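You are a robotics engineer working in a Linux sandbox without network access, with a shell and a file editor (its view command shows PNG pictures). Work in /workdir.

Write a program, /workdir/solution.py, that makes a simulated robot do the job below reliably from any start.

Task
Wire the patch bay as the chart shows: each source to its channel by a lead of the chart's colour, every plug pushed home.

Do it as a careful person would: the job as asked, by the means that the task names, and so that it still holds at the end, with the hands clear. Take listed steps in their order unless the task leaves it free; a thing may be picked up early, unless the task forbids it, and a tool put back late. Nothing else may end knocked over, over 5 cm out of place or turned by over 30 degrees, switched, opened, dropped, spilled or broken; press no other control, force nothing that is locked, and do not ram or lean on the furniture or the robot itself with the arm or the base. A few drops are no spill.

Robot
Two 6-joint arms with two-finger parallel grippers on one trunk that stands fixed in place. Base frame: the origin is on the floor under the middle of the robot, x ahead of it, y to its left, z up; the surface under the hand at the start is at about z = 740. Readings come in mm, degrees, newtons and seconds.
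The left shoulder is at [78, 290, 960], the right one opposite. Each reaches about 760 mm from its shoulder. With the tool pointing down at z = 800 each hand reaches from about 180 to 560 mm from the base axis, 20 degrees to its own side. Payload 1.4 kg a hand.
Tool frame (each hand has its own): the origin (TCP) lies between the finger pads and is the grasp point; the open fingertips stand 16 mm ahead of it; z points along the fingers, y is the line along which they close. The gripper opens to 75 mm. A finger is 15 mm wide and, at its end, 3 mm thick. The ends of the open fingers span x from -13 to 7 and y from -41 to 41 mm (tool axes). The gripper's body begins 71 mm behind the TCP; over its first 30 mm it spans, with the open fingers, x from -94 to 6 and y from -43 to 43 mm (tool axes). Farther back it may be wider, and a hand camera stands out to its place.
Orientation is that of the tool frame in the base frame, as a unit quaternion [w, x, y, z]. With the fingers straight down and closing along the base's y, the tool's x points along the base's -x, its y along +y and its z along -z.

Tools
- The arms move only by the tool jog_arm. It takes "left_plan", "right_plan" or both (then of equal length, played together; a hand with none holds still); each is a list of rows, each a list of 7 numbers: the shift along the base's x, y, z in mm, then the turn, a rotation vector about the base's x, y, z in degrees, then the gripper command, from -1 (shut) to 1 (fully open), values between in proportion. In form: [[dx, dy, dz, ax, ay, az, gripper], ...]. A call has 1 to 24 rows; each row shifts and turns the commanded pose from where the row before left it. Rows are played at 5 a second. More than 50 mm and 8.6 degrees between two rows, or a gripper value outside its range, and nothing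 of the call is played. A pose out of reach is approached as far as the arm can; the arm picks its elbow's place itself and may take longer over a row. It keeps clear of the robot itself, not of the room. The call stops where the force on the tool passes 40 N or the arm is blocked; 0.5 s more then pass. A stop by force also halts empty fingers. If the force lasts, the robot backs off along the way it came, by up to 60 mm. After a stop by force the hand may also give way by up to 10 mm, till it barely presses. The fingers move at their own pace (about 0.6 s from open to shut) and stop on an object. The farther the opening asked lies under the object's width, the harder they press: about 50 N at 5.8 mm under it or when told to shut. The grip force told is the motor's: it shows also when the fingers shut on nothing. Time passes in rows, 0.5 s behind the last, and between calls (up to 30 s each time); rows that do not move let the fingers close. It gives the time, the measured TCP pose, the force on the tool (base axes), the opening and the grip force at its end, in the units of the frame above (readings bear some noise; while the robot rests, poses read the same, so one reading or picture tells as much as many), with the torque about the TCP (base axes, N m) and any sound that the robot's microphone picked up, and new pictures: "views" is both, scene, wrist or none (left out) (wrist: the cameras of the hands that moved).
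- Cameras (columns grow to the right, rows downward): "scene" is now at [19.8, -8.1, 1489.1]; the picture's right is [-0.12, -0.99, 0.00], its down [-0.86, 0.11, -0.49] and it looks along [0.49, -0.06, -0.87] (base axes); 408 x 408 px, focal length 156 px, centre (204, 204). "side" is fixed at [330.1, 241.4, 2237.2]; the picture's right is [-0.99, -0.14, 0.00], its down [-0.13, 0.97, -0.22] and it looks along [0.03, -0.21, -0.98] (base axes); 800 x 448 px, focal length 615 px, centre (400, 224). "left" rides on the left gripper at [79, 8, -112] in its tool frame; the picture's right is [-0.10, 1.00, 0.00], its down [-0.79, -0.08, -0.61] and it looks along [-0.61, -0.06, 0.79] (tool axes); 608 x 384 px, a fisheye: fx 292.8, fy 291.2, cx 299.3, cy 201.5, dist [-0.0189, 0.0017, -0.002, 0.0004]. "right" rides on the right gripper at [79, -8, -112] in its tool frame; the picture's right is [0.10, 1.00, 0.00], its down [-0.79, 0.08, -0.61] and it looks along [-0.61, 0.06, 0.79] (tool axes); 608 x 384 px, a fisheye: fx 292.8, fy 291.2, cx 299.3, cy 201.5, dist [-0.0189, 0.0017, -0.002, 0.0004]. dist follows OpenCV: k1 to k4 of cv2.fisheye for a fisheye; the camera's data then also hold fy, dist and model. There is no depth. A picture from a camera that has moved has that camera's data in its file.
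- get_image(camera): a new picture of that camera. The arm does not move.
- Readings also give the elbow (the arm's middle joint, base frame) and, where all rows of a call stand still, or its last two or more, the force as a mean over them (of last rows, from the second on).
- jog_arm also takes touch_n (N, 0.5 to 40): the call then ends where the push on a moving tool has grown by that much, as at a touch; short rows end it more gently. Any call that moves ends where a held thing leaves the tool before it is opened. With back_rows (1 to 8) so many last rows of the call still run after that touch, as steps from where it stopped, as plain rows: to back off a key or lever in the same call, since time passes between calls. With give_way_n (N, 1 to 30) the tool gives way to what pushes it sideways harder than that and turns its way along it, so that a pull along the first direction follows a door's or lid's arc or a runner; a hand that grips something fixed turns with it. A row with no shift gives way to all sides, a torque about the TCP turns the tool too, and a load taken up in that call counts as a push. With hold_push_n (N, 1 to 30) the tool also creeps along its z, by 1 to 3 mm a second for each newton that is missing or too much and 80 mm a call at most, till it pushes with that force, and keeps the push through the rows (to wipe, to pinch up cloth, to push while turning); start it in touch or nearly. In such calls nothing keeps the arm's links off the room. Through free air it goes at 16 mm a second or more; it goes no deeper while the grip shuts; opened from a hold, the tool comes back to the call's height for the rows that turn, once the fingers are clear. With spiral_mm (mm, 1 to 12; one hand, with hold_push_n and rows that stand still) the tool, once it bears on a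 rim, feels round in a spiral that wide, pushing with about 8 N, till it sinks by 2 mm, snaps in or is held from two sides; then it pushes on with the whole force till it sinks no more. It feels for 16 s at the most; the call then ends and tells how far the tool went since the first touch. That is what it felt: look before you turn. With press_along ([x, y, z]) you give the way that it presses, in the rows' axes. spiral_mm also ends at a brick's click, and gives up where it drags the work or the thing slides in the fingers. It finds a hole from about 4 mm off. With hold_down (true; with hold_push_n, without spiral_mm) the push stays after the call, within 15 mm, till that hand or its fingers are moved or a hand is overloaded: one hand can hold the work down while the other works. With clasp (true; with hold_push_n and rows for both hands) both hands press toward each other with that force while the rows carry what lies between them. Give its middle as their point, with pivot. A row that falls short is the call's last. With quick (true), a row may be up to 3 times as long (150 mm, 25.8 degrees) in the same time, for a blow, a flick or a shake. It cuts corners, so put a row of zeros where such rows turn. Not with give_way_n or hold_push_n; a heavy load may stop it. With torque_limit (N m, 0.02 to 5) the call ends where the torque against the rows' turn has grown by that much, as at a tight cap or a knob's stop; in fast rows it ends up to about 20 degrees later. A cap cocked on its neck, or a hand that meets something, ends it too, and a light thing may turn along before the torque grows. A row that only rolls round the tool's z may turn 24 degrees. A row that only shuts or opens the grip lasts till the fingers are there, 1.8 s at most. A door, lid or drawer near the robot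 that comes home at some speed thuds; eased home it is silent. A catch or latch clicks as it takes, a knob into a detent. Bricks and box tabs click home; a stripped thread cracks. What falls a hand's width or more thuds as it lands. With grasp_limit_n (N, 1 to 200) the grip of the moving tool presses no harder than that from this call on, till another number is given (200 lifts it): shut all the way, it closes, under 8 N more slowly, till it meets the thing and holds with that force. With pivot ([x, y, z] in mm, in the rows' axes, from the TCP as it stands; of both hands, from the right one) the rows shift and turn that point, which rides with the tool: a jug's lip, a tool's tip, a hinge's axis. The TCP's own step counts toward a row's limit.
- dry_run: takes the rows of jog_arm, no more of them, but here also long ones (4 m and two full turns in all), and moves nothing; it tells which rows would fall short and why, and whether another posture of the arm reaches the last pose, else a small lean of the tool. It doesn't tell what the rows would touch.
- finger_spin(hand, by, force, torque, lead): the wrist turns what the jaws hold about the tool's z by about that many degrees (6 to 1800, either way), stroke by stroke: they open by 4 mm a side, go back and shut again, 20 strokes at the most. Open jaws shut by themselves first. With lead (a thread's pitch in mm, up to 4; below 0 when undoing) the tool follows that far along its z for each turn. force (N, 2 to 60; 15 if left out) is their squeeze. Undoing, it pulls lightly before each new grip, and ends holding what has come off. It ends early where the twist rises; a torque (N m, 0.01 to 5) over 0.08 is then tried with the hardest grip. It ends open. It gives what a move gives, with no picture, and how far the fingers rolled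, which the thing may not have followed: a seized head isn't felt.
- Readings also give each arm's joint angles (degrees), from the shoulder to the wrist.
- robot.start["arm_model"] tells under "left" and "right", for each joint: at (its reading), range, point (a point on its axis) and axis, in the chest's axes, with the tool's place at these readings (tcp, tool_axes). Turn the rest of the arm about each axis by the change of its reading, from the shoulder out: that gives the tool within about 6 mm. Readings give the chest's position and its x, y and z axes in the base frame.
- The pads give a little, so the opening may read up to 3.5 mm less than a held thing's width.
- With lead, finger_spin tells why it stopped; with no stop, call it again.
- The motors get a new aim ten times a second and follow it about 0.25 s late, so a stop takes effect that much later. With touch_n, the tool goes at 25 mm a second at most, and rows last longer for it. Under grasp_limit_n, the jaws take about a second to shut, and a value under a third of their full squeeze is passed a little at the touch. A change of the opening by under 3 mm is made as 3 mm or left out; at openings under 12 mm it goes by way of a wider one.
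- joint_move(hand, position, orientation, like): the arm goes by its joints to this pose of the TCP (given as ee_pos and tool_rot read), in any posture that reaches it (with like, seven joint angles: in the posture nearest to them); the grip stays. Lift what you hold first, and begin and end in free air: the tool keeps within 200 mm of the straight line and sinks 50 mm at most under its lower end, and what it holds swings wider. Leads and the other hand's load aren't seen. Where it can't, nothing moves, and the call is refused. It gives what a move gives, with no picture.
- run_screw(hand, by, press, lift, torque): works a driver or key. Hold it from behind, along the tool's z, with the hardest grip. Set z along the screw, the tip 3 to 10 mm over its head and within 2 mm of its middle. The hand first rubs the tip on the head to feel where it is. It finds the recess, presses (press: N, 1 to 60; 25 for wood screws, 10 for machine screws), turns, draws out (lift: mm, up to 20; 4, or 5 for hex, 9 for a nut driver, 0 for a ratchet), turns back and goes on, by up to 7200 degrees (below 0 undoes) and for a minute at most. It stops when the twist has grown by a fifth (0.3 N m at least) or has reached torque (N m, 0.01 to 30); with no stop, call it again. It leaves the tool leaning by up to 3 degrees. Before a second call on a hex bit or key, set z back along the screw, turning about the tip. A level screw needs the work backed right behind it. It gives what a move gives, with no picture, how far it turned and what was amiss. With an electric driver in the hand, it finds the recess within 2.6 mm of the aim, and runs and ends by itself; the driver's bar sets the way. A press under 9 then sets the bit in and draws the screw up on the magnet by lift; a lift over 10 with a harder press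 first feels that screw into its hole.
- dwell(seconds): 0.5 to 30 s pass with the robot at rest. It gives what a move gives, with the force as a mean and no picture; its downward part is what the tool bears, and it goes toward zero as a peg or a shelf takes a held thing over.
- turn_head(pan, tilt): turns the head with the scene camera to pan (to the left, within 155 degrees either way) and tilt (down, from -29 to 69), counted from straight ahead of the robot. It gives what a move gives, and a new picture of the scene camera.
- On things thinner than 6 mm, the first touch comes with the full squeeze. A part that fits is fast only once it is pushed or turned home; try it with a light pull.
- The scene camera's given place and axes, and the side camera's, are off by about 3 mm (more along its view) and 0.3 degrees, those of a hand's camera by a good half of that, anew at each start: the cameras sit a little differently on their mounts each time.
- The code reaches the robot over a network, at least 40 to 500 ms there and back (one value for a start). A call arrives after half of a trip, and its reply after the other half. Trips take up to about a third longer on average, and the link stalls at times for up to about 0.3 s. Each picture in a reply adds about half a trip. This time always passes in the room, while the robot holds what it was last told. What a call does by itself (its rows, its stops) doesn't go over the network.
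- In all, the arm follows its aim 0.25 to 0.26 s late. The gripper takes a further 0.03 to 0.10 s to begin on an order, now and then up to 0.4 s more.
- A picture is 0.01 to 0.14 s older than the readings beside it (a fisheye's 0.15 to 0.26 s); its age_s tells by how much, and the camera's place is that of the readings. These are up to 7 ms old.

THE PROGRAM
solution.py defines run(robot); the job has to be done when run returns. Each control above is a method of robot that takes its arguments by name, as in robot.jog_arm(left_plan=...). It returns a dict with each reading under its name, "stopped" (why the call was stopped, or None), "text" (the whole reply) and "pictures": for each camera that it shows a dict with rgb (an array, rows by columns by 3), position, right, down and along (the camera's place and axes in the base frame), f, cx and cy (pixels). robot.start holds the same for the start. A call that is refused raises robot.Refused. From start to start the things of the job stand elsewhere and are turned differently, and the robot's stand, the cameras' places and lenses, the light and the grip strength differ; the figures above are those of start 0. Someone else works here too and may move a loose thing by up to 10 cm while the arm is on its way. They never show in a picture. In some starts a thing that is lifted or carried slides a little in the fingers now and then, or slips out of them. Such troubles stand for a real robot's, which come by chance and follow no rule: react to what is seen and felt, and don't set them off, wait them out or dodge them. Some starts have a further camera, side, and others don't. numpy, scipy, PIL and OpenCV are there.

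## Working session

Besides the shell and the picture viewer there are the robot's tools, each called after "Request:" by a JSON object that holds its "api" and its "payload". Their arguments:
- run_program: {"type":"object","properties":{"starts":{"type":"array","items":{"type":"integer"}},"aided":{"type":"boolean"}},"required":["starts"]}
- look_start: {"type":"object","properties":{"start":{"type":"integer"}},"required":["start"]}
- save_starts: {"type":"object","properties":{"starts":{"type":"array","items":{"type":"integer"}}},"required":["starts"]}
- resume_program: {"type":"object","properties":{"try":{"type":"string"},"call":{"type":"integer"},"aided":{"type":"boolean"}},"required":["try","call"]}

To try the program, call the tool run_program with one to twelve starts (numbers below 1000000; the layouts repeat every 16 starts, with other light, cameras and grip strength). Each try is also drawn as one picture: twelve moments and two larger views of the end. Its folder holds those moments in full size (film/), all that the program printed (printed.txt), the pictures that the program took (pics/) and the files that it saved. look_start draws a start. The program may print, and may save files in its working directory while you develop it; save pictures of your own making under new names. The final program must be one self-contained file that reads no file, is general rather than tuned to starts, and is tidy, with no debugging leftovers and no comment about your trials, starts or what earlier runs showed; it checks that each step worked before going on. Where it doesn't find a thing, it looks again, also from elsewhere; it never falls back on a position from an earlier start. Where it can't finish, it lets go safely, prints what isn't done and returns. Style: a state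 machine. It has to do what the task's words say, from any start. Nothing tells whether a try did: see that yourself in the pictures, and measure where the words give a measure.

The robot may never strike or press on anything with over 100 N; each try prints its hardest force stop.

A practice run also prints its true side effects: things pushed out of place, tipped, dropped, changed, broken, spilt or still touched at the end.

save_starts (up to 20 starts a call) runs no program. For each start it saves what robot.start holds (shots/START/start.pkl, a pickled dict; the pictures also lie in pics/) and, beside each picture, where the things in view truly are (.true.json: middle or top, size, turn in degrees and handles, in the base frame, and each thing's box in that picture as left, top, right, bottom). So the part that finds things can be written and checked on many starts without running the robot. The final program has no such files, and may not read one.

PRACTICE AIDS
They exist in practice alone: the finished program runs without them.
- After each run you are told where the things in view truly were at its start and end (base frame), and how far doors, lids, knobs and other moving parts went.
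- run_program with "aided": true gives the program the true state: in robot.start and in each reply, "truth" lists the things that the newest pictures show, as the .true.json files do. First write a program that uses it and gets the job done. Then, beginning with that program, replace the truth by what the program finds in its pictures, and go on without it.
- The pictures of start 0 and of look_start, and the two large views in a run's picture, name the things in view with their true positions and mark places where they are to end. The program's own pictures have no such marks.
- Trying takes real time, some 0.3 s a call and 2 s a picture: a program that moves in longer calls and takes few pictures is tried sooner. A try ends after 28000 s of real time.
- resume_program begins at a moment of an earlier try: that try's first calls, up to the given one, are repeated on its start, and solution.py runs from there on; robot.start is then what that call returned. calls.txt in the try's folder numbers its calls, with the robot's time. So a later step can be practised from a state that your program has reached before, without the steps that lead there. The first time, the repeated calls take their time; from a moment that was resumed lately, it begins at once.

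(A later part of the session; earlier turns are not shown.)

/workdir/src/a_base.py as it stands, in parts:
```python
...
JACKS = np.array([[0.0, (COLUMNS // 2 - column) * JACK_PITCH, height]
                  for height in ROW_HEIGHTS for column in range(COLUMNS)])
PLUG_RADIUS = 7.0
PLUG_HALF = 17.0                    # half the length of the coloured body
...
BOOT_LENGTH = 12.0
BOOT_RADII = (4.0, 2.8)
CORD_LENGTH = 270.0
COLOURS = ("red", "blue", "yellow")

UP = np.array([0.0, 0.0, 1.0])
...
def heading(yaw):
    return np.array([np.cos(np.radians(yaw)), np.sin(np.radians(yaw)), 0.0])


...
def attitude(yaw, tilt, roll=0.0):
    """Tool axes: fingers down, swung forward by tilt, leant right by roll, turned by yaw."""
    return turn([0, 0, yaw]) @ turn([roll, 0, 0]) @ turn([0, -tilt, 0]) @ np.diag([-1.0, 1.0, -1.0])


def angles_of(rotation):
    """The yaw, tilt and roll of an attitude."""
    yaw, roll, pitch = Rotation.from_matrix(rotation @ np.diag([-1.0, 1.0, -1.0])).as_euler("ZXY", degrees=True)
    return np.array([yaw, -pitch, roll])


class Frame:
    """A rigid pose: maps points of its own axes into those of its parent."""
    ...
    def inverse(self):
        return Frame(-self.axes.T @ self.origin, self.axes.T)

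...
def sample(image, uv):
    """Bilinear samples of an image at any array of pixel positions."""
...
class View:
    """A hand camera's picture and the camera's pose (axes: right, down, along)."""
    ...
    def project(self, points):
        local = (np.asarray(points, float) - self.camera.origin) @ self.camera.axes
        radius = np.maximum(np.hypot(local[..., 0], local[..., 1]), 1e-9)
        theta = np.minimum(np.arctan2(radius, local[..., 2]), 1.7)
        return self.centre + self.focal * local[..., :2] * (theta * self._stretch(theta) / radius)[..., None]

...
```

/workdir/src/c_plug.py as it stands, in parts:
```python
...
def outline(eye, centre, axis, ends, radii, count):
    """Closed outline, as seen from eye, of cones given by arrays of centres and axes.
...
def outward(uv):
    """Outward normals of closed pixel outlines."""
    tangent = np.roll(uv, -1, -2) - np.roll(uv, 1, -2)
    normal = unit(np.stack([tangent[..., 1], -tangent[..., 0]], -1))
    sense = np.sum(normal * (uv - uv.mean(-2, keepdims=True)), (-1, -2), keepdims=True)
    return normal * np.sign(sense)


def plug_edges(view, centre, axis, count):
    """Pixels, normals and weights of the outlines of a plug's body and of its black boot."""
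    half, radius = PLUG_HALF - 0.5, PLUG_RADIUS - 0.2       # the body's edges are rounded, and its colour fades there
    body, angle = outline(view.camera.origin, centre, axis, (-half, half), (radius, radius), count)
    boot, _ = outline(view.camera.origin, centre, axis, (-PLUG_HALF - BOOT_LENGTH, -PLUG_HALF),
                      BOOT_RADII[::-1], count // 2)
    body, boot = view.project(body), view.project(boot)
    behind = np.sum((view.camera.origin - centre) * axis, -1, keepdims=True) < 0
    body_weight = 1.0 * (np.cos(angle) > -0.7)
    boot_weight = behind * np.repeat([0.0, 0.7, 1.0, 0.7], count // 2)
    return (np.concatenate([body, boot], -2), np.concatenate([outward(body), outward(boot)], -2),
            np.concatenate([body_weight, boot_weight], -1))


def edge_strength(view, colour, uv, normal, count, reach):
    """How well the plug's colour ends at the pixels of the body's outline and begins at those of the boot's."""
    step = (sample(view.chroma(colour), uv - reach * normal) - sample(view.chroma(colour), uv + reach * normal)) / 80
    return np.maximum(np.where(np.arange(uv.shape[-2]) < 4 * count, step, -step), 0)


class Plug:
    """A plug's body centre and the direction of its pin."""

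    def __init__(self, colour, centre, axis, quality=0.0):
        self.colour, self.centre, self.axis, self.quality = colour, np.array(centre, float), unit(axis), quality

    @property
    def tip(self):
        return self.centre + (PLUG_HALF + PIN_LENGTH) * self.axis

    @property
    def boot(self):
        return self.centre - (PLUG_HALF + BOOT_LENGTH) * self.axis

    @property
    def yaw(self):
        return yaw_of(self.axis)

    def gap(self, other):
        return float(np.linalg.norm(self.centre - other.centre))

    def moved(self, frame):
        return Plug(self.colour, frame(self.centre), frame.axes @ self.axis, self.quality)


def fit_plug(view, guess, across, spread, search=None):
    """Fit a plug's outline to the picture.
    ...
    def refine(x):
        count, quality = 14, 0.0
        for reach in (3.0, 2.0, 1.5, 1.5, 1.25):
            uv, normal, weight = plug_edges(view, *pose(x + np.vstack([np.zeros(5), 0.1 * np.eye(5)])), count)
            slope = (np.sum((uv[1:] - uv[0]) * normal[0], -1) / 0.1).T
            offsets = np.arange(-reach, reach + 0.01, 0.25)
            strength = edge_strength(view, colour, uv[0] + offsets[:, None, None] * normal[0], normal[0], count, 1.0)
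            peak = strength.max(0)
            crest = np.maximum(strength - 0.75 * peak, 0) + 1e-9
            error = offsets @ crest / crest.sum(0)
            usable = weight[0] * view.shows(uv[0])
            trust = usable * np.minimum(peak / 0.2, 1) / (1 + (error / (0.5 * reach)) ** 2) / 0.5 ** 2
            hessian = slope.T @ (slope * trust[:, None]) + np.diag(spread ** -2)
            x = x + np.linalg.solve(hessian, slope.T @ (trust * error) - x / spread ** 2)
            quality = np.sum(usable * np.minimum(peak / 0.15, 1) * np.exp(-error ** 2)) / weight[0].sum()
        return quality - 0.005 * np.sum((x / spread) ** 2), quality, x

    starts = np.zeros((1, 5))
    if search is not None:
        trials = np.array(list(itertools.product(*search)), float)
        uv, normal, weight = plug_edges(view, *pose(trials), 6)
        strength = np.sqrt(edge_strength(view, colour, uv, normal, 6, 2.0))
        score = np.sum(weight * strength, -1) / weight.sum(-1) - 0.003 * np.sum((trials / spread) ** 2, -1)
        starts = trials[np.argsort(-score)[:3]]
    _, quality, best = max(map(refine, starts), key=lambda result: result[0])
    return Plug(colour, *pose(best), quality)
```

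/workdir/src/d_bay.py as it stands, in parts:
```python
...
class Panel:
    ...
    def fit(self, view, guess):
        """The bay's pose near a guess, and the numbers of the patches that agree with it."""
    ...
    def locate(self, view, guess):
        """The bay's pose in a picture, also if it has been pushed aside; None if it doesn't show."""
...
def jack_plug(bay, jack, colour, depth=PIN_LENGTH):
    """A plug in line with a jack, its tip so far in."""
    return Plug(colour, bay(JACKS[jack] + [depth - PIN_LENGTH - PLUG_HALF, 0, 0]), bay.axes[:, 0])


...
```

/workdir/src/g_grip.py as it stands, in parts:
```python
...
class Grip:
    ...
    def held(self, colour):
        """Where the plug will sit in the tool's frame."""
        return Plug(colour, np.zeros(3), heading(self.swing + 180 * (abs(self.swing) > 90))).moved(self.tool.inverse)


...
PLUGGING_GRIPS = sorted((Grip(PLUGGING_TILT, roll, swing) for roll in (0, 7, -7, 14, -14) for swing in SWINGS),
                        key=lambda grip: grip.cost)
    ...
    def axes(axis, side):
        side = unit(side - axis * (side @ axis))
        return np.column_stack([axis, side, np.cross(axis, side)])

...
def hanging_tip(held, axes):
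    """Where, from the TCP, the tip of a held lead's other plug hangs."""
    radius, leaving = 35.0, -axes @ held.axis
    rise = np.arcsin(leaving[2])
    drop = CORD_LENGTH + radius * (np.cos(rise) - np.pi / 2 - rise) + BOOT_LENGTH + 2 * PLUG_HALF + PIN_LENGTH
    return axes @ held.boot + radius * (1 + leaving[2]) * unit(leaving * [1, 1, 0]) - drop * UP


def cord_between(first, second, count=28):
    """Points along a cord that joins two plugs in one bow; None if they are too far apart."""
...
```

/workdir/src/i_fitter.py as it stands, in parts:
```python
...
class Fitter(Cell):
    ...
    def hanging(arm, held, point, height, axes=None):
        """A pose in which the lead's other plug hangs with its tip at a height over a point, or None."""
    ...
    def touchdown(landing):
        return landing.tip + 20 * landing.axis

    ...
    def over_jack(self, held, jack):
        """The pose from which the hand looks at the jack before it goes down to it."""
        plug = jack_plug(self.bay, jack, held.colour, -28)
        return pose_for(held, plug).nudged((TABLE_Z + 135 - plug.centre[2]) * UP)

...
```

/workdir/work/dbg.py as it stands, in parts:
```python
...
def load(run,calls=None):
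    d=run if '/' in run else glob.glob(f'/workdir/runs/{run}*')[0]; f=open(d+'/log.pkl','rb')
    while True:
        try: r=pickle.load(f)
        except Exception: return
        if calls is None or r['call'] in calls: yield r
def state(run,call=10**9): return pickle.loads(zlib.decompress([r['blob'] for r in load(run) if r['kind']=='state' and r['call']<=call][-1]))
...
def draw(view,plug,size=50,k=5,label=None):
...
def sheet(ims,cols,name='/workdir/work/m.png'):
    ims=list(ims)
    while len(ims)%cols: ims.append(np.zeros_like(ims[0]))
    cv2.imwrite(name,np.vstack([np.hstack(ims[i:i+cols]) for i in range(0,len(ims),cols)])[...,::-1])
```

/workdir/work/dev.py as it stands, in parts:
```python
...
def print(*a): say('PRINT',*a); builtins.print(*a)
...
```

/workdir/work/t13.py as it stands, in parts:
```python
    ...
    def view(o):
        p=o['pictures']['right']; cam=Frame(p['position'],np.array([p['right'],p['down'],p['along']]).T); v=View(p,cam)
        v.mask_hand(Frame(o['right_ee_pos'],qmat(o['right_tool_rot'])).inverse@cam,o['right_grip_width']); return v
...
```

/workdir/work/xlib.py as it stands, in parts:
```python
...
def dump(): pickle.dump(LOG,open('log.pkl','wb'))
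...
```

View /workdir/work/m.png

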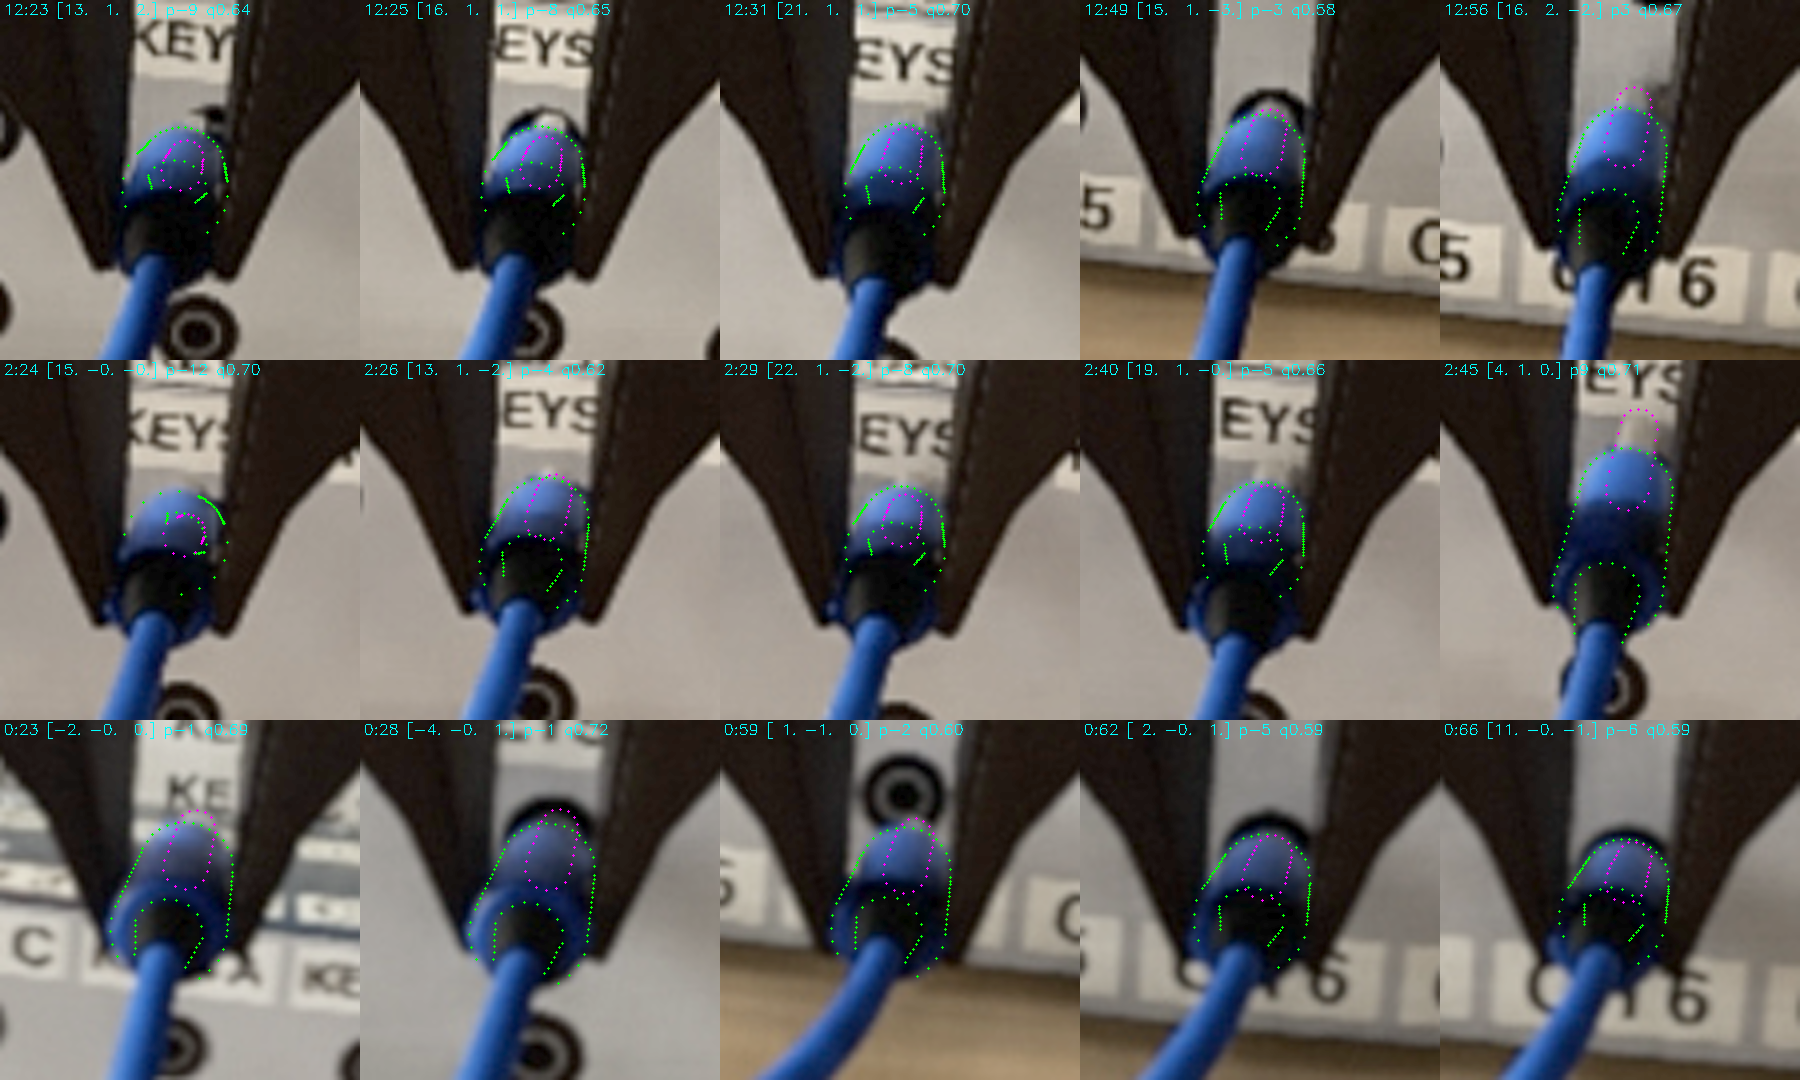

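```bash
cd /workdir && grep -h -A0 "RESULT\|PICKED" runs/014_start{0,1,2,12}/out.txt | cut -c1-220; sed -n 18,40p runs/014_start1/out.txt | cut -c1-200
cat > work/t31.py <<'EOF'
exec(open('/workdir/work/dbg.py').read())
D=[]
for run in sorted(glob.glob('/workdir/runs/014_start*')):
    c=None; n=0
    for r in load(run):
        if r['kind']=='state':
            c=pickle.loads(zlib.decompress(r['blob'])); n+=1; bay=None; continue
        if n in (2,4) and r['view'] is not None and r['hand']=='right' and r['width']<14 and r['width']>9:
            v=r['view']
            b,ag=c.panel.fit(v,bay) if bay else (None,())
            if len(ag)<12: b=c.panel.locate(v,c.bay)
            if b is None: continue
            bay=b; v.layers={'clear':v.layers['clear']}
            D.append(dict(run=run.split('start')[1],call=r['call'],who=r['who'],rgb=v.rgb,focal=v.focal,centre=v.centre,dist=v.dist,mount=(r['mount'].origin,r['mount'].axes),
              bay=((r['pose'].inverse@bay).origin,(r['pose'].inverse@bay).axes),jack=3 if n==2 else 14,gripped=(c.right.gripped.centre,c.right.gripped.axis),colour='blue'))
print(len(D)); pickle.dump(D,open('/workdir/work/held.pkl','wb'))
EOF
python3 work/t31.py
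```

```text
[20 66s] PICKED blue [330.6  -3.3 746.9] 113 (42.0, 0, 0) w 12.4 [ 0.  0. -0.] pitch 0.0 yaw 0.0 q 0.00
--
[50 141s] RESULT 3 wiggle 0 8+7(16):18.3 8+3(18):18.5 11+1(20):19.2 13+1(23):19.4 15+1(24):19.3 17+1(26):19.4 19+1(28):20.6 21+1(31):20.1 23+1(32):20.6 25+1(35):20.8 28+1(38):21.5 28+3(35):31.1 after 30.879377739511824
--
[51 145s] RESULT landing [-43.6  -8.2   0.1] -45.86985964904326
--
[56 158s] PICKED blue [ 321.3 -169.1  747.1] -79 (42.0, 0, 20) w 11.9 [-0.4  0.  -0. ] pitch -0.0 yaw -0.0 q 0.00
--
[73 202s] RESULT 14 wiggle 2.5 8+7(15):30.7 after 19.64383079625486
--
[20 63s] PICKED blue [ 353.2 -178.3  746.9] 110 (42.0, 0, 0) w 12.1 [ 0.  0. -0.] pitch 0.0 yaw 0.0 q 0.00
--
[43 117s] RESULT 3 wiggle 0 8+7(15):18.9 8+3(17):20.2 11+1(18):20.7 13+1(21):20.9 15+1(23):21.0 17+1(20):30.9 after 29.736274374854872
--
[44 120s] RESULT landing [-39.6  -0.3  -0. ] -41.16673975601313
--
[49 133s] PICKED blue [ 318.7 -170.7  747. ] -72 (42.0, -7, 10) w 12.1 [-0.1  0.  -1.2] pitch 0.0 yaw 0.0 q 0.00
--
[72 196s] RESULT 14 wiggle 2.5 8+7(19):21.6 8+3(20):22.2 11+1(10):22.0 13+1(12):22.4 15+1(13):23.7 17+1(13):28.1 19+1(18):32.3 after 30.008468802403
--
[19 62s] PICKED blue [349.  -54.  747.1] 51 (42.0, 0, 0) w 11.8 [ 0.  0. -0.] pitch 0.0 yaw 0.0 q 0.00
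--
[52 147s] RESULT 3 wiggle 0 8+7(23):20.7 8+3(20):19.8 11+1(20):20.3 13+1(23):20.7 15+1(25):21.7 17+1(27):20.2 19+1(29):18.9 21+1(31):19.3 23+1(33):4.5 25+1(35):4.7 28+1(38):5.3 28+3(41):18.9 28+6(41):3.6 after None
--
[53 150s] RESULT landing [-36.6  -1.6   0. ] -33.94823934243732
--
[58 164s] PICKED blue [ 333.3 -214.8  747. ] -67 (42.0, 0, 0) w 11.8 [ 0.  0. -0.] pitch 0.0 yaw 0.0 q 0.00
--
[79 221s] RESULT 14 wiggle 2.5 8+7(19):21.4 8+3(20):21.0 11+1(10):23.9 13+1(11):27.0 15+1(14):30.7 after 27.624731201909356
--
[18 61s] PICKED blue [317.3  19.2 747. ] 108 (42.0, 0, 0) w 11.9 [ 0.  0. -0.] pitch 0.0 yaw 0.0 q 0.00
--
[39 115s] RESULT 3 wiggle 0 8+7(17):24.8 8+3(16):30.5 after None
--
[40 119s] RESULT landing [-33.5   8.3  -0. ] -33.557881228820605
--
[45 131s] PICKED blue [307.5 -78.4 747. ] -70 (42.0, -14, 20) w 12.0 [-0.4  0.  -2.3] pitch -0.0 yaw 0.0 q 0.00
--
[61 182s] RESULT                 ~~~~~~~~~~~^^^^^
[15 53s]   r _run_code/pick/travel/move [ 370.9 -154.3  915.9] [75.6 28.5  0.1] lag [-12.3  22.5   4.4   1.1 -17.9 -54.7] F [4.5, 2.9, 0.6] w 27.9   
[16 56s]   r _run_code/pick/travel/move [ 355.  -185.8  799.4] [110.7  41.9  -0.1] lag [-0.2  0.7  0.9 -0.9 -0.9 -0.2] F [-0.02, 0.6, 2.05] w 27.9 PIC  
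[17 58s]   r _run_module_as_main/_run_code/pick/settle [ 338.6 -189.2  768.6] [110.6  41.6   0.7] lag [ 0.1  1.1  0.2 -0.5 -1.1 -0.9] F [-0.4, -0.9, 1.8] w 27.9   
[18 60s]   r _run_module_as_main/_run_code/pick/move [ 341.6 -189.8  755.5] [110.1  42.2   0.5] lag [-0.5  1.7 -0.8 -1.5 -1.  -1.2] F [-4.8, 0.5, 4.1] w 28.2   
[19 62s]   r _run_module_as_main/_run_code/pick/grip [ 340.6 -190.5  755.5] [109.8  42.6   0.9] lag [-0.2  1.5 -0.7 -1.9 -0.7 -1.1] F [-3.83, -0.02, 3.62] w 12.4   
[20 63s]   r _run_module_as_main/_run_code/pick/move [ 343.4 -190.8  795.6] [110.2  42.2  -0. ] lag [ 0.4 -1.3 -0.8  0.7  0.8 -0.6] F [-0.3, 0.4, -2.2] w 12.1   
[20 63s] PICKED blue [ 353.2 -178.3  746.9] 110 (42.0, 0, 0) w 12.1 [ 0.  0. -0.] pitch 0.0 yaw 0.0 q 0.00
[21 66s]   r _run_module_as_main/_run_code/carry/move [ 390.1 -207.5 1034.9] [53.4 50.  -0.4] lag [ 12.1   4.6 -14.1  -7.2  33.8  38.7] F [0.1, -1.0, -1.5] w 12.1   
[22 70s]   r _run_module_as_main/_run_code/carry/move [ 452.  -195.5 1108.1] [14.7 54.2  0.5] lag [ 0.2  0.7  0.6 -1.3 -0.9  0.3] F [0.28, -0.58, 2.23] w 12.1   
[23 75s]   r _run_module_as_main/_run_code/lay/move [369.4 -48.  881.5] [-0.8 41.4 -0.6] lag [-0.5  0.7 -0.8  0.6 -0.8 -0.6] F [-3.01, -2.92, -0.78] w 12.1 PIC  
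[24 77s]   r _run_code/plug_in/enter/move [383.  -46.2 824.1] [-1.6 43.  -0.3] lag [-0.2  0.9  1.1 -1.6  1.  -0.6] F [-1.3, 0.5, 2.2] w 12.1   
[25 80s]   r _run_code/plug_in/enter/settle [397.2 -48.9 820.6] [-1.9 42.6 -0.5] lag [-0.4  0.9 -0.7 -1.6 -0.9 -1.1] F [-3.56, -2.95, 1.07] w 12.1 PIC  
[25 80s] TIP 3 [-4.2  0.4 -0.4] held [-3.3  0.9  2.1] pitch -0.6 yaw -0.1 q 0.78 dir [-0.2  0.3] bay [458.9 -94.4 793.2] -1.9
[26 81s]   r _run_module_as_main/_run_code/plug_in/enter [405.2 -49.3 821. ] [-1.9 42.7 -0.5] lag [-0.4  1.  -0.8 -1.5 -0.9 -1.1] F [-3.9, -3.9, 2.1] w 12.1   
[27 83s]   r _run_code/plug_in/enter/press [412.7 -47.8 820.5] [-1.2 42.2  0.4] lag [-1.1  0.5 -1.9 -4.   2.7 -0.8] F [-6.77, -2.59, -1.96] w 12.1 PIC  
[27 83s] TIP 3 [12.1 -0.   0.2] held [-3.4  0.9  2.1] pitch -0.5 yaw 0.0 q 0.79 dir [0.4 0.7] bay [458.2 -91.2 791.7] -1.4
[28 88s]   l _run_code/plug_in/hold_bay/move [517.8  61.3 895.9] [-91.7  25.2   0.4] lag [ 0.4  1.9 -2.1  1.5  0.7  0.9] F [-8.3, 4.4, -0.8] w 0.0   
[29 90s]   l _run_code/plug_in/hold_bay/move [516.8  65.3 861.9] [-90.4  25.   -0.7] lag [-0.2  1.6  2.7 -3.5  0.8  0.3] F [4.2, -0.6, 10.3] w 0.0   
[30 91s]   l _run_code/plug_in/hold_bay/press [514.   66.8 852.2] [-88.3  24.2  -1.8] lag [-0.6 10.7  5.2  3.4  4.2 -0.5] F [0.1, -0.1, 29.4] w 0.0   
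[31 93s]   r _run_module_as_main/_run_code/plug_in/press [420.7 -48.5 820.5] [-1.1 42.2  0.5] lag [-1.7  0.3 -2.2 -6.3  3.6 -0.9] F [-10.29, -2.41, -0.7] w 12.1 PIC  
[31 93s] TIP 3 [18.9 -0.   0.2] held [-3.5  0.9  2.2] pitch -0.7 yaw 0.0 q 0.78 dir [0.8 0.3] bay [459.2 -91.7 791.7] -1.6
[32 95s]   r _run_module_as_main/_run_code/plug_in/press [421.5 -48.5 820.6] [-1.1 41.9  0.5] lag [-2.1  0.5 -2.4 -6.9  3.4 -1.4] F [-12.22, -2.82, 0.25] w 12.1 PIC  
[32 95s] TIP 3 [20.2  0.1  0.1] held [-2.8  0.9  2. ] pitch -0.6 yaw 0.0 q 0.78 dir [ 0.9 -0. ] bay [459.3 -91.7 791.6] -1.6
225
```

```bash
cd /workdir && cat > work/hlib.py <<'EOF'
exec(open('/workdir/work/dbg.py').read())
def held_data():
    D=pickle.load(open('/workdir/work/held.pkl','rb'))
    for d in D:
        d['view']=View(dict(rgb=d['rgb'],f=d['focal'][0],fy=d['focal'][1],cx=d['centre'][0],cy=d['centre'][1],dist=d['dist']),Frame(*d['mount']))
        d['bayf']=Frame(*d['bay']); d['g']=Plug(d['colour'],*d['gripped'])
    return D
EOF
cat > work/t32.py <<'EOF'
exec(open('/workdir/work/hlib.py').read())
D=held_data(); ims=[]; seen=set()
for d in D:
    if 'enter' in d['who'] and 'press' in d['who'] and (d['run'],d['jack']) not in seen:
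        seen.add((d['run'],d['jack'])); v=d['view']; c=np.round(v.project(d['g'].centre)).astype(int)
        im=cv2.resize(v.rgb[c[1]-45:c[1]+35,c[0]-28:c[0]+28],None,fx=4.5,fy=4.5,interpolation=cv2.INTER_CUBIC)[::-1,::-1]
        im=(255*(im/255.)**0.55).astype(np.uint8); cv2.putText(im,'%s:%d'%(d['run'],d['call']),(3,14),0,0.5,(0,255,255),1); ims.append(im)
sheet(ims,7)
EOF
python3 work/t32.py
```

```text
(no output)
```

View /workdir/work/m.png

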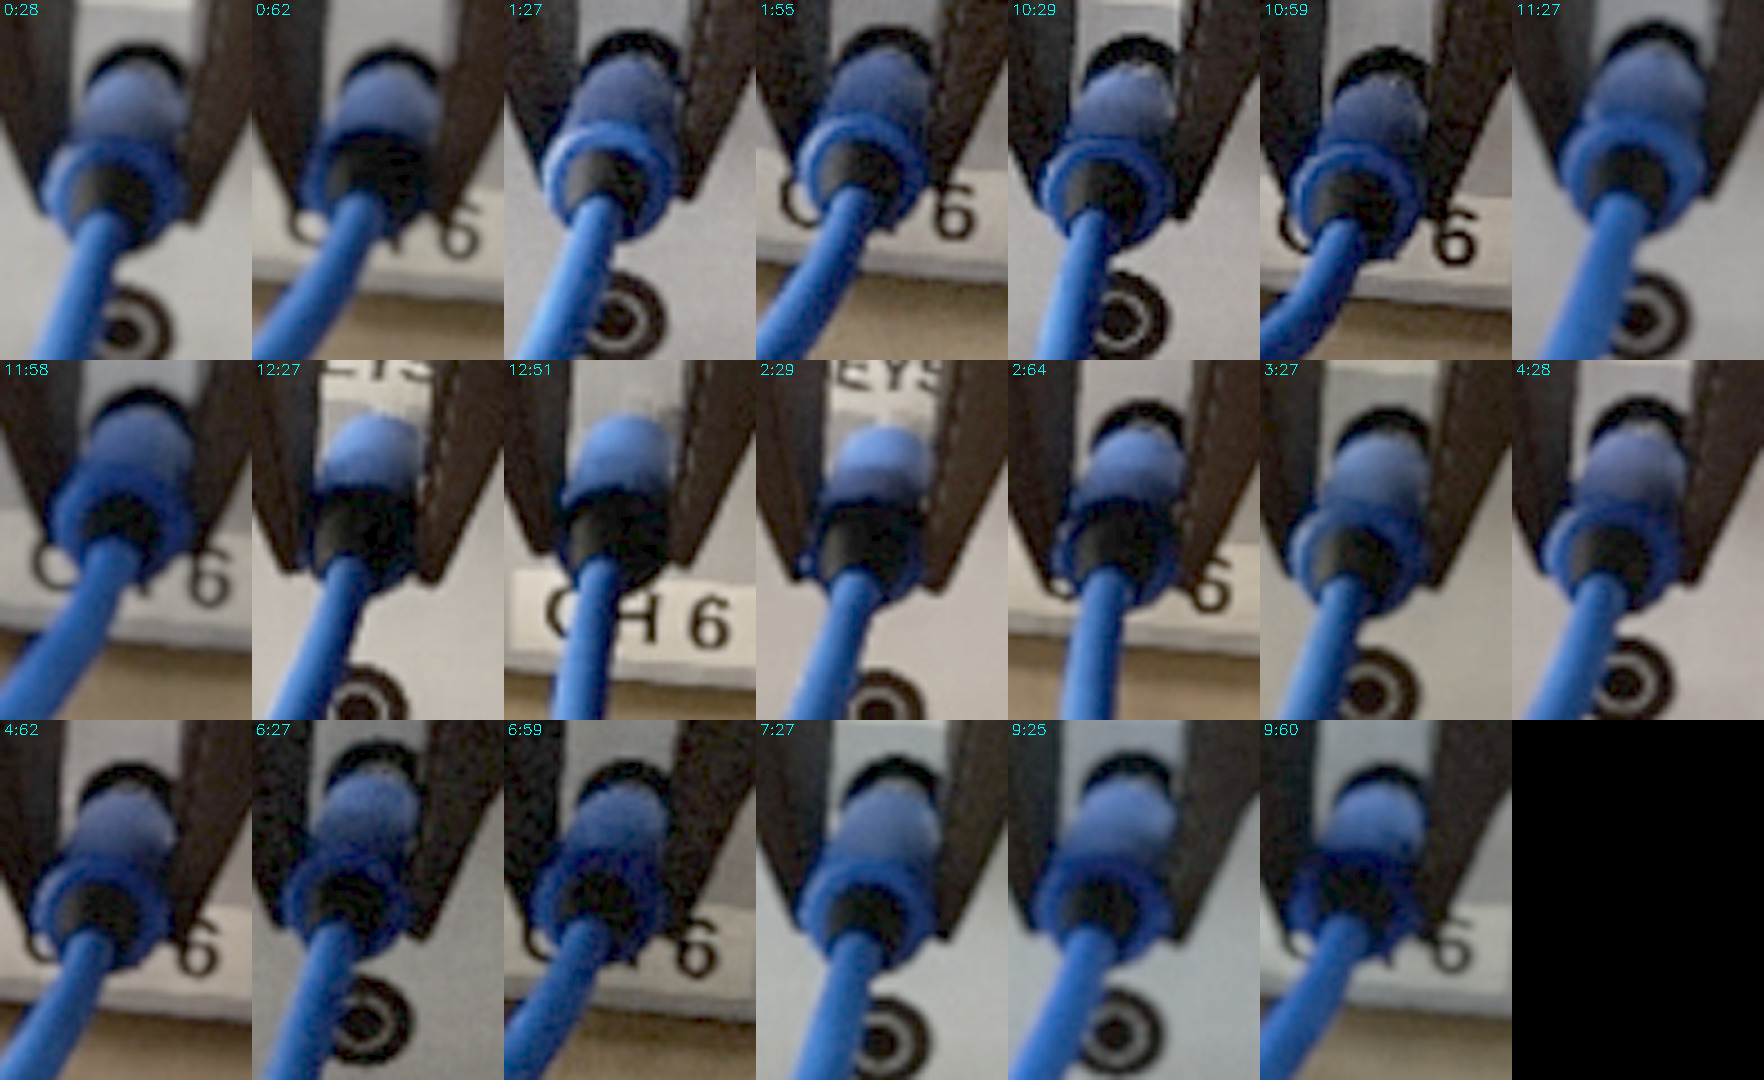

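```bash
cd /workdir && python3 - <<'EOF'
import re
p='src/c_plug.py'; s=open(p).read()
a=s.index('def plug_edges'); b=s.index('class Plug:')
s=s[:a]+'''def plug_edges(view, centre, axis, count):
    """Pixels, normals (leading out of the colour) and weights of the outlines of body, black boot and cord's start."""
    eye, half, end = view.camera.origin, PLUG_HALF - 0.5, -PLUG_HALF - BOOT_LENGTH
    behind = np.sum((eye - centre) * axis, -1, keepdims=True) < 0
    body, angle = outline(eye, centre, axis, (-half, half), (PLUG_RADIUS - 0.2,) * 2, count)
    boot, _ = outline(eye, centre, axis, (end, -PLUG_HALF), BOOT_RADII[::-1], count // 2)
    cord, _ = outline(eye, centre, axis, (end - 3, end), (CORD_RADIUS,) * 2, count // 2)
    body, boot, cord = map(view.project, (body, boot, cord))
    weights = [1.0 * (np.cos(angle) > -0.7), behind * np.repeat([0.0, BW, BW, BW], count // 2),
               behind * np.repeat([0.0, CS, CW, CS], count // 2)]
    return (np.concatenate([body, boot, cord], -2), np.concatenate([outward(body), -outward(boot), outward(cord)], -2),
            np.concatenate(weights, -1))


BW,CS,CW=0.6,0.7,2.0
def edge_strength(view, colour, uv, normal, reach):
    """How sharply the plug's colour ends at the pixels of an outline."""
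    chroma = view.chroma(colour)
    return np.maximum(sample(chroma, uv - reach * normal) - sample(chroma, uv + reach * normal), 0) / 80


'''+s[b:]
s=s.replace("normal[0], normal[0], count, 1.0)","normal[0], normal[0], 1.0)").replace("uv, normal, 6, 2.0)","uv, normal, 2.0)")
open(p,'w').write(s)
p='src/a_base.py'; s=open(p).read()
s=s.replace("CORD_LENGTH = 270.0\n","CORD_LENGTH = 270.0\nCORD_RADIUS = 2.3\n"); open(p,'w').write(s)
EOF
cat > work/t33.py <<'EOF'
exec(open('/workdir/work/hlib.py').read())
D=[d for d in held_data() if 'press' in d['who']]
def ev(spread,show=False):
    out={}
    for d in D:
        f=fit_plug(d['view'],d['g'],np.array([0,1.,0]),spread,((0,),np.arange(-4,5),np.arange(-7,8),(0,),np.arange(-15,16,3)))
        t=d['bayf'].inverse(f.tip)-JACKS[d['jack']]; q=f.moved(PLUGGING_GRIPS[0].tool); d['f']=f
        out.setdefault((d['run'],d['jack']),[]).append([*t,q.centre[0],np.degrees(np.arcsin(q.axis[2])),f.quality])
    if show:
        for k,v in out.items():
            v=np.array(v); print(k,'depths',np.round(v[:,0]).astype(int),'lat',np.median(v[:,1:3],0),'sd',v[:,1:3].std(0),'along %.1f pitch %.1f q %.2f'%tuple(np.median(v[:,3:],0)))
    good=[np.array(v) for k,v in out.items() if k[0]!='12' and k!=('2',3)]
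    med=np.array([np.median(v[:,1:3],0) for v in good])
    print('spread',spread,'mean',med.mean(0),'sd',med.std(0),'within',np.mean([v[:,1:3].std(0) for v in good],0),'stall',np.round([v[min(1,len(v)-1),0] for v in good]).astype(int))
if __name__=='__main__':
  ev((2,3,3,0.7,7),True); ims=[]; seen=set()
  for d in D:
    if (d['run'],d['jack']) not in seen:
        seen.add((d['run'],d['jack'])); ims.append(draw(d['view'],d['f'],42,3,'%s:%d'%(d['run'],d['call'])))
  sheet(ims,7)
EOF
python3 work/t33.py
```

```text
('0', 3) depths [16 21 21 21 22 22 22 23 22 23 24 23 34] lat [0.13 0.58] sd [0.13 0.09] along -1.7 pitch 0.3 q 0.79
('0', 14) depths [10 20] lat [0.   0.66] sd [0.06 0.13] along 0.8 pitch -2.0 q 0.69
('1', 3) depths [14 21 22 22 23 23 33] lat [0.09 0.27] sd [0.09 0.1 ] along -1.3 pitch 0.2 q 0.80
('1', 14) depths [14 22 22 23 23 25 29 33] lat [ 0.24 -0.16] sd [0.12 0.18] along 2.2 pitch 2.2 q 0.79
('10', 3) depths [12 19 19 21 20 21 22 21 32] lat [0.15 0.32] sd [0.12 0.11] along 1.2 pitch 0.5 q 0.75
('10', 14) depths [14 21 21 23 22 25 28 32] lat [0.09 0.21] sd [0.14 0.12] along -0.8 pitch 0.9 q 0.75
('11', 3) depths [14 21 22 22 21 22 22 22 22 33] lat [0.19 0.57] sd [0.08 0.17] along -4.9 pitch 0.6 q 0.86
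('11', 14) depths [13 19 20 25 30 33] lat [0.28 0.42] sd [0.08 0.3 ] along -1.8 pitch -0.8 q 0.84
('12', 3) depths [4 6 6] lat [-1.03 11.32] sd [0.04 0.12] along 5.5 pitch 6.9 q 0.64
('12', 14) depths [ 4  4  4  5  7  7 27 35] lat [ 2.21 11.75] sd [ 1.87 11.69] along 6.1 pitch 11.4 q 0.62
('2', 3) depths [3 3 3 3 2 3 3 2 3 3 2 2 3 2] lat [ 0.73 11.02] sd [0.12 0.18] along 4.1 pitch 5.5 q 0.71
('2', 14) depths [13 20 21 24 25 30] lat [0.01 0.12] sd [0.29 0.14] along 3.1 pitch 1.3 q 0.72
('3', 3) depths [14 22 23 22 23 22 23 24 32] lat [-0.01  0.38] sd [0.06 0.11] along -0.3 pitch 0.1 q 0.73
('4', 3) depths [13 20 21 21 21 21 22 22 22 23 23 27 30] lat [0.27 0.27] sd [0.08 0.17] along -0.5 pitch 0.5 q 0.81
('4', 14) depths [13 18 20 21 21 22 22 22 25 28 30] lat [0.19 0.03] sd [0.14 0.16] along -0.9 pitch 2.1 q 0.81
('6', 3) depths [13 20 20 20 20 21 21 21 23 26 30] lat [0.11 0.26] sd [0.1  0.06] along 1.8 pitch 2.3 q 0.74
('6', 14) depths [14 20 21 23 28 31] lat [0.26 0.21] sd [0.22 0.13] along 0.3 pitch -1.1 q 0.73
('7', 3) depths [13 20 21 21 21 22 22 22 22 23 32] lat [0.35 0.17] sd [0.06 0.04] along 0.2 pitch 0.8 q 0.86
('9', 3) depths [12 18 19 19 20 20 20 20 20 20 21 21 21 30] lat [0.32 0.62] sd [0.07 0.08] along 0.1 pitch 1.1 q 0.81
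('9', 14) depths [11 15 17 20 20 22 22 22 24 26 28 30 32] lat [0.21 0.08] sd [0.14 0.18] along 1.2 pitch 6.3 q 0.79
spread (2, 3, 3, 0.7, 7) mean [0.17 0.29] sd [0.11 0.22] within [0.12 0.13] stall [21 20 21 22 19 21 21 19 20 22 20 18 20 20 20 18 15]
```

View /workdir/work/m.png

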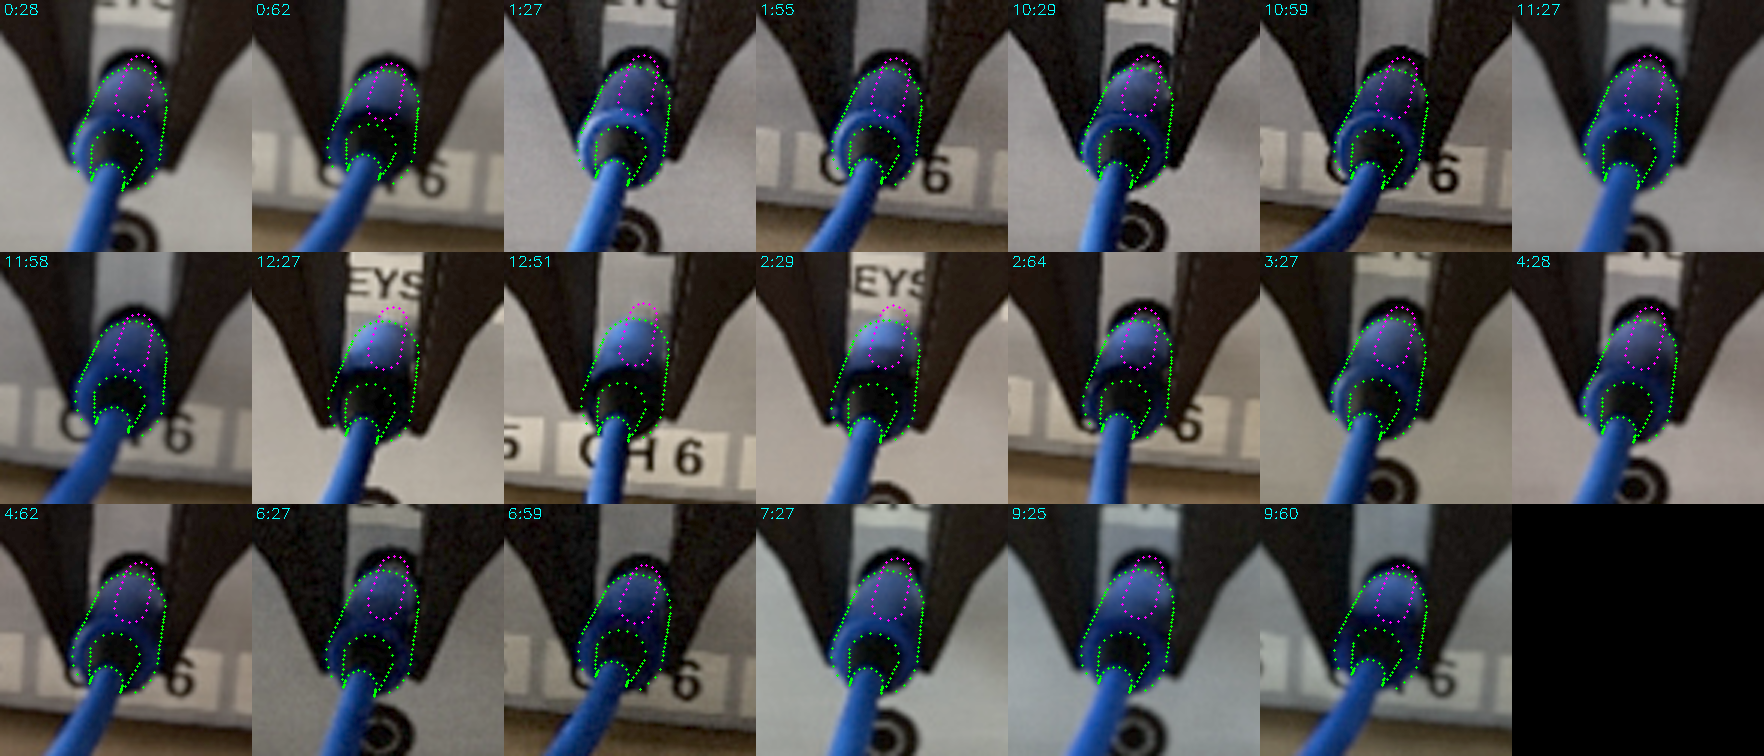

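```bash
cd /workdir && sed -i 's/\[0.0, BW, BW, BW\]/[0.0, 0.6, 0.6, 0.6]/; s/\[0.0, CS, CW, CS\]/[0.0, 0.7, 2.0, 0.7]/; /^BW,CS,CW/d' src/c_plug.py && cat work/t16.py && timeout 550 python3 work/t16.py 2>&1 | tail -20 | cut -c1-260
```

```text
exec(open('/workdir/work/dbg.py').read())
import json
ims=[]
for run in sorted(glob.glob('/workdir/runs/01[01]_*')):
    s=int(run.split('start')[-1]); T={}
    for f in glob.glob(f'/workdir/shots/{s}/pics/*.true.json'):
        j=json.load(open(f))
        for t in (j if isinstance(j,list) else j['things']):
            if 'plug' in t['name']: T[tuple(t['centre'])]=t['name'][0]
    c=state(run); V=[r for r in load(run) if r['kind']=='survey'][0]['views']
    A=[]
    for i,v in enumerate(V):
        L=find_leads(v,c.bay); im=v.rgb.copy()
        for l in L:
            A.append((i,l))
            for p in l.plugs: cv2.arrowedLine(im,*[tuple(np.round(v.project(x)).astype(int).tolist()) for x in (p.centre,p.tip)],(0,255,0) if len(l.plugs)==2 else (255,255,255),1,tipLength=.3)
            for q in v.project(l.cord): cv2.circle(im,tuple(np.round(q).astype(int).tolist()),1,(255,0,255),-1)
        cv2.imwrite('/tmp/v_%d_%d.png'%(s,i),im[::-1,::-1,::-1])
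    K=[]
    for i,l in sorted(A,key=lambda a:(-len(a[1].plugs),a[1].slant)):
        if not any(m.colour==l.colour and all(min(p.gap(q) for q in m.plugs)<35 for p in l.plugs) for _,m in K): K.append((i,l))
    pickle.dump([l for _,l in K] and [(l.colour,[(p.centre,p.axis) for p in l.plugs],l.cord) for _,l in K],open('/workdir/work/leads%d.pkl'%s,'wb'))
    err=[]
    for i,l in K:
        TT=[np.array(k) for k,n in T.items() if n==l.colour[0] and np.linalg.norm(np.array(k)-np.mean([p.centre for p in l.plugs],0))<50]
        if len(TT)==2 and len(l.plugs)==2: err.append('%d:%d,%d'%(i,*(np.mean([p.centre+9*p.axis for p in l.plugs],0)-np.mean(TT,0))[:2]))
    print(s,'pairs',sum(len(l.plugs)==2 for _,l in K),'singles',[(i,l.colour[0],*l.plugs[0].centre[:2].astype(int).tolist(),round(l.plugs[0].quality,2)) for i,l in K if len(l.plugs)==1],'maxslant %d'%max(l.slant for _,l in K if len(l.plugs)==2),' '.join(err))
0 pairs 9 singles [] maxslant 44 1:-6,-9 2:-1,-8 4:-11,1 5:-9,-3 5:-5,-2
6 pairs 7 singles [(5, 'r', 667, -506, np.float64(0.79)), (3, 'b', 605, -730, np.float64(0.66))] maxslant 38 0:0,-3 3:-7,-9 2:7,-5 5:-11,-10
1 pairs 9 singles [(4, 'r', 298, -303, np.float64(0.83)), (3, 'b', 567, -619, np.float64(0.7))] maxslant 54 0:17,-3 1:14,-9 5:9,-6 3:14,-3
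10 pairs 9 singles [(3, 'b', 575, -517, np.float64(0.68))] maxslant 43 0:-2,0 3:-3,0 2:2,-7 5:-6,-8 5:-5,-6
11 pairs 9 singles [] maxslant 46 3:2,-10 2:5,0 5:9,0 1:3,4 5:15,3
12 pairs 9 singles [(0, 'r', 346, -345, np.float64(0.64))] maxslant 43 4:2,9 1:-13,5 5:4,12 5:5,15 0:-9,10
13 pairs 8 singles [(5, 'r', 667, -327, np.float64(0.8))] maxslant 45 3:7,8 2:0,16 0:-1,12 5:11,18
2 pairs 9 singles [] maxslant 47 1:-1,-7 3:-7,-7 0:1,-7 5:-2,-4 3:-3,-8
3 pairs 9 singles [] maxslant 46 3:0,0 1:0,-2 5:0,6 2:2,3 5:3,10
4 pairs 9 singles [] maxslant 40 0:-6,0 0:-8,0 3:-5,-4 5:-5,0 5:-3,3
5 pairs 8 singles [(2, 'y', 663, 318, np.float64(0.89))] maxslant 38 0:0,0 2:1,0 5:-2,0 3:1,-1 5:0,3
7 pairs 7 singles [(0, 'b', 287, 196, np.float64(0.94)), (0, 'b', 323, 214, np.float64(0.91)), (2, 'y', 701, 261, np.float64(0.84))] maxslant 45 4:7,10 2:-6,18 5:13,18 5:10,24
8 pairs 8 singles [(0, 'b', 302, 107, np.float64(0.94)), (3, 'b', 255, 103, np.float64(0.99))] maxslant 54 3:13,1 0:-11,19 3:24,8 3:30,14
9 pairs 8 singles [(0, 'y', 315, 60, np.float64(0.87)), (0, 'y', 351, 77, np.float64(0.86))] maxslant 44 3:9,0 0:6,5 2:10,8 5:16,9 5:16,14
```

```bash
cd /workdir && ls runs/014_start1 runs/014_start1/film | head -40; grep -h "RESULT landing\|cal " runs/014_start*/out.txt | cut -c1-120
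```

```text
runs/014_start1:
calls.txt
film
film.png
log.pkl
out.txt
pics
printed.txt
solution.py

runs/014_start1/film:
00_0s.png
01_13s.png
02_34s.png
03_49s.png
04_61s.png
05_81s.png
06_93s.png
07_113s.png
08_129s.png
09_145s.png
10_178s.png
11_200s.png
[11 38s] cal [469.7 -89.1 740. ] -3.23903837802686
[51 145s] RESULT landing [-43.6  -8.2   0.1] -45.86985964904326
[11 37s] cal [460.  -93.5 740. ] -1.2629792956688615
[44 120s] RESULT landing [-39.6  -0.3  -0. ] -41.16673975601313
[11 38s] cal [505.4  -0.5 740. ] 3.9876283040038816
[48 135s] RESULT landing [-0.6 41.4 -0.1] -61.661334485571075
[11 36s] cal [ 447.9 -185.3  740. ] -6.128119141349684
[47 132s] RESULT landing [-40.4   0.3   0.1] -45.109610043275666
[10 35s] cal [448.2 -22.  740. ] -6.404768515450838
[40 119s] RESULT landing [-33.5   8.3  -0. ] -33.557881228820605
[10 35s] cal [451.3 -20.6 740. ] -3.2433175867168824
[11 37s] cal [ 474.2 -140.9  740. ] -3.2059160596910234
[53 150s] RESULT landing [-36.6  -1.6   0. ] -33.94823934243732
[11 38s] cal [487.1 -34.6 740. ] 0.6478651026197796
[46 127s] RESULT landing [-1.6 52.5 -0.1] -61.82008320211489
[11 36s] cal [ 488.3 -137.9  740. ] -0.1274535734957095
[51 139s] RESULT landing [-29.4   8.2   0.1] -36.00769010591037
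[11 40s] cal [ 502.9 -197.6  740. ] 2.962839525914772
[48 146s] RESULT landing [-26.4  -9.6   0.1] -36.23669847638638
[10 33s] cal [465.6 -22.7 740. ] -3.458078065933232
[48 131s] RESULT landing [-1.1 52.  -0.2] -68.96205984979346
[11 37s] cal [ 486.6 -175.3  740. ] 0.337827790149033
[49 132s] RESULT landing [-38.6   9.6   0.1] -41.5904487558214
```

```bash
cd /workdir && cat > work/t34.py <<'EOF'
exec(open('/workdir/work/dbg.py').read())
import re
for run in sorted(glob.glob('/workdir/runs/014_start*')):
    R=[r for r in load(run) if r['kind']=='call' and ('carry' in r['who'] or 'lay' in r['who'])]
    if not R: continue
    fr=[f for f in sorted(glob.glob(run+'/film/*')) if R[0]['t']-2<=int(re.findall(r'_(\d+)s',f)[-1])<=R[-1]['t']+1]
    print(run[-12:],[(r['who'][-2],round(r['t'],1)) for r in R],[f[-12:] for f in fr])
c=state('014_start1',24); R=c.right; held=R.gripped
land=Plug('blue',c.bay([-100,-80,7]),c.bay.axes@heading(-30)); cord=cord_between(jack_plug(c.bay,3,'blue'),land)
print(c.bay.inverse(cord)[::3]); 
start=c.hanging(R,held,c.touchdown(land),25); end=c.over_jack(held,3)
print('start',c.bay.inverse(start.origin),angles_of(start.axes),hanging_tip(held,start.axes))
run=np.concatenate([[0], np.cumsum(np.linalg.norm(np.diff(cord[::-1], axis=0), axis=1))])
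stops = [(land.tip - 25 * land.axis, -15)]+[(cord[::-1][np.searchsorted(run, length)], -61 - length) for length in (35, 80, 125)]
first, last = angles_of(start.axes), angles_of(end.axes)
for share,(p,h) in zip((0,.3,.6,.9),stops):
    q=c.hanging(R,held,p,h,attitude(*(first+share*(last-first)))); print(c.bay.inverse(p),h,c.bay.inverse(q.origin),angles_of(q.axes))
print(c.bay.inverse(end.origin))
EOF
python3 work/t34.py
```

```text
s/014_start0 [('carry', 69.8), ('carry', 73.7), ('lay', 79.0)] ['m/04_70s.png']
s/014_start1 [('carry', 66.2), ('carry', 69.6), ('lay', 74.7)] []
/014_start10 [('carry', 68.7), ('carry', 72.3), ('lay', 77.6)] ['m/04_69s.png']
/014_start11 [('carry', 65.5), ('carry', 69.5), ('lay', 74.7)] ['m/04_65s.png']
/014_start12 [('carry', 64.3), ('carry', 68.0), ('lay', 73.3)] ['m/04_64s.png']
s/014_start2 [('carry', 65.6), ('carry', 69.5), ('lay', 74.8)] ['m/04_75s.png']
s/014_start3 [('carry', 65.0), ('carry', 68.6), ('lay', 73.8)] ['m/06_69s.png']
s/014_start4 [('carry', 66.0), ('carry', 69.4), ('lay', 74.7)] ['m/04_75s.png']
s/014_start6 [('carry', 71.8), ('carry', 76.2), ('lay', 81.8)] ['m/04_72s.png']
s/014_start7 [('carry', 61.0), ('carry', 64.7), ('lay', 69.9)] ['m/05_65s.png']
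s/014_start9 [('carry', 65.8), ('lay', 71.2)] ['m/04_71s.png']
[[ -46.     44.     70.  ]
 [ -89.58   42.55   49.17]
 [-126.42   38.25   33.01]
 [-155.68   31.17   21.  ]
 [-176.52   21.38   12.62]
 [-188.11    8.97    7.35]
 [-189.6    -6.      4.67]
 [-180.16  -23.45    4.06]
 [-158.94  -43.31    5.01]
 [-125.11  -65.5     7.  ]]
start [  -5.1  -102.89  370.49] [14.79 55.   -0.  ] [ -37.1    -9.8  -345.49]
[-80.95 -91.     7.  ] -15 [-44.08 -80.39 330.49] [14.79 55.   -0.  ]
[-158.94  -43.31    5.01] -96 [-118.21  -35.22  246.77] [ 9.98 51.1   0.  ]
[-187.71  -11.54    4.26] -141 [-143.34   -6.55  198.84] [ 5.16 47.2   0.  ]
[-170.56   24.94   15.04] -186 [-122.84   26.28  150.69] [ 0.34 43.3   0.  ]
[-90.25  44.   144.57]
```

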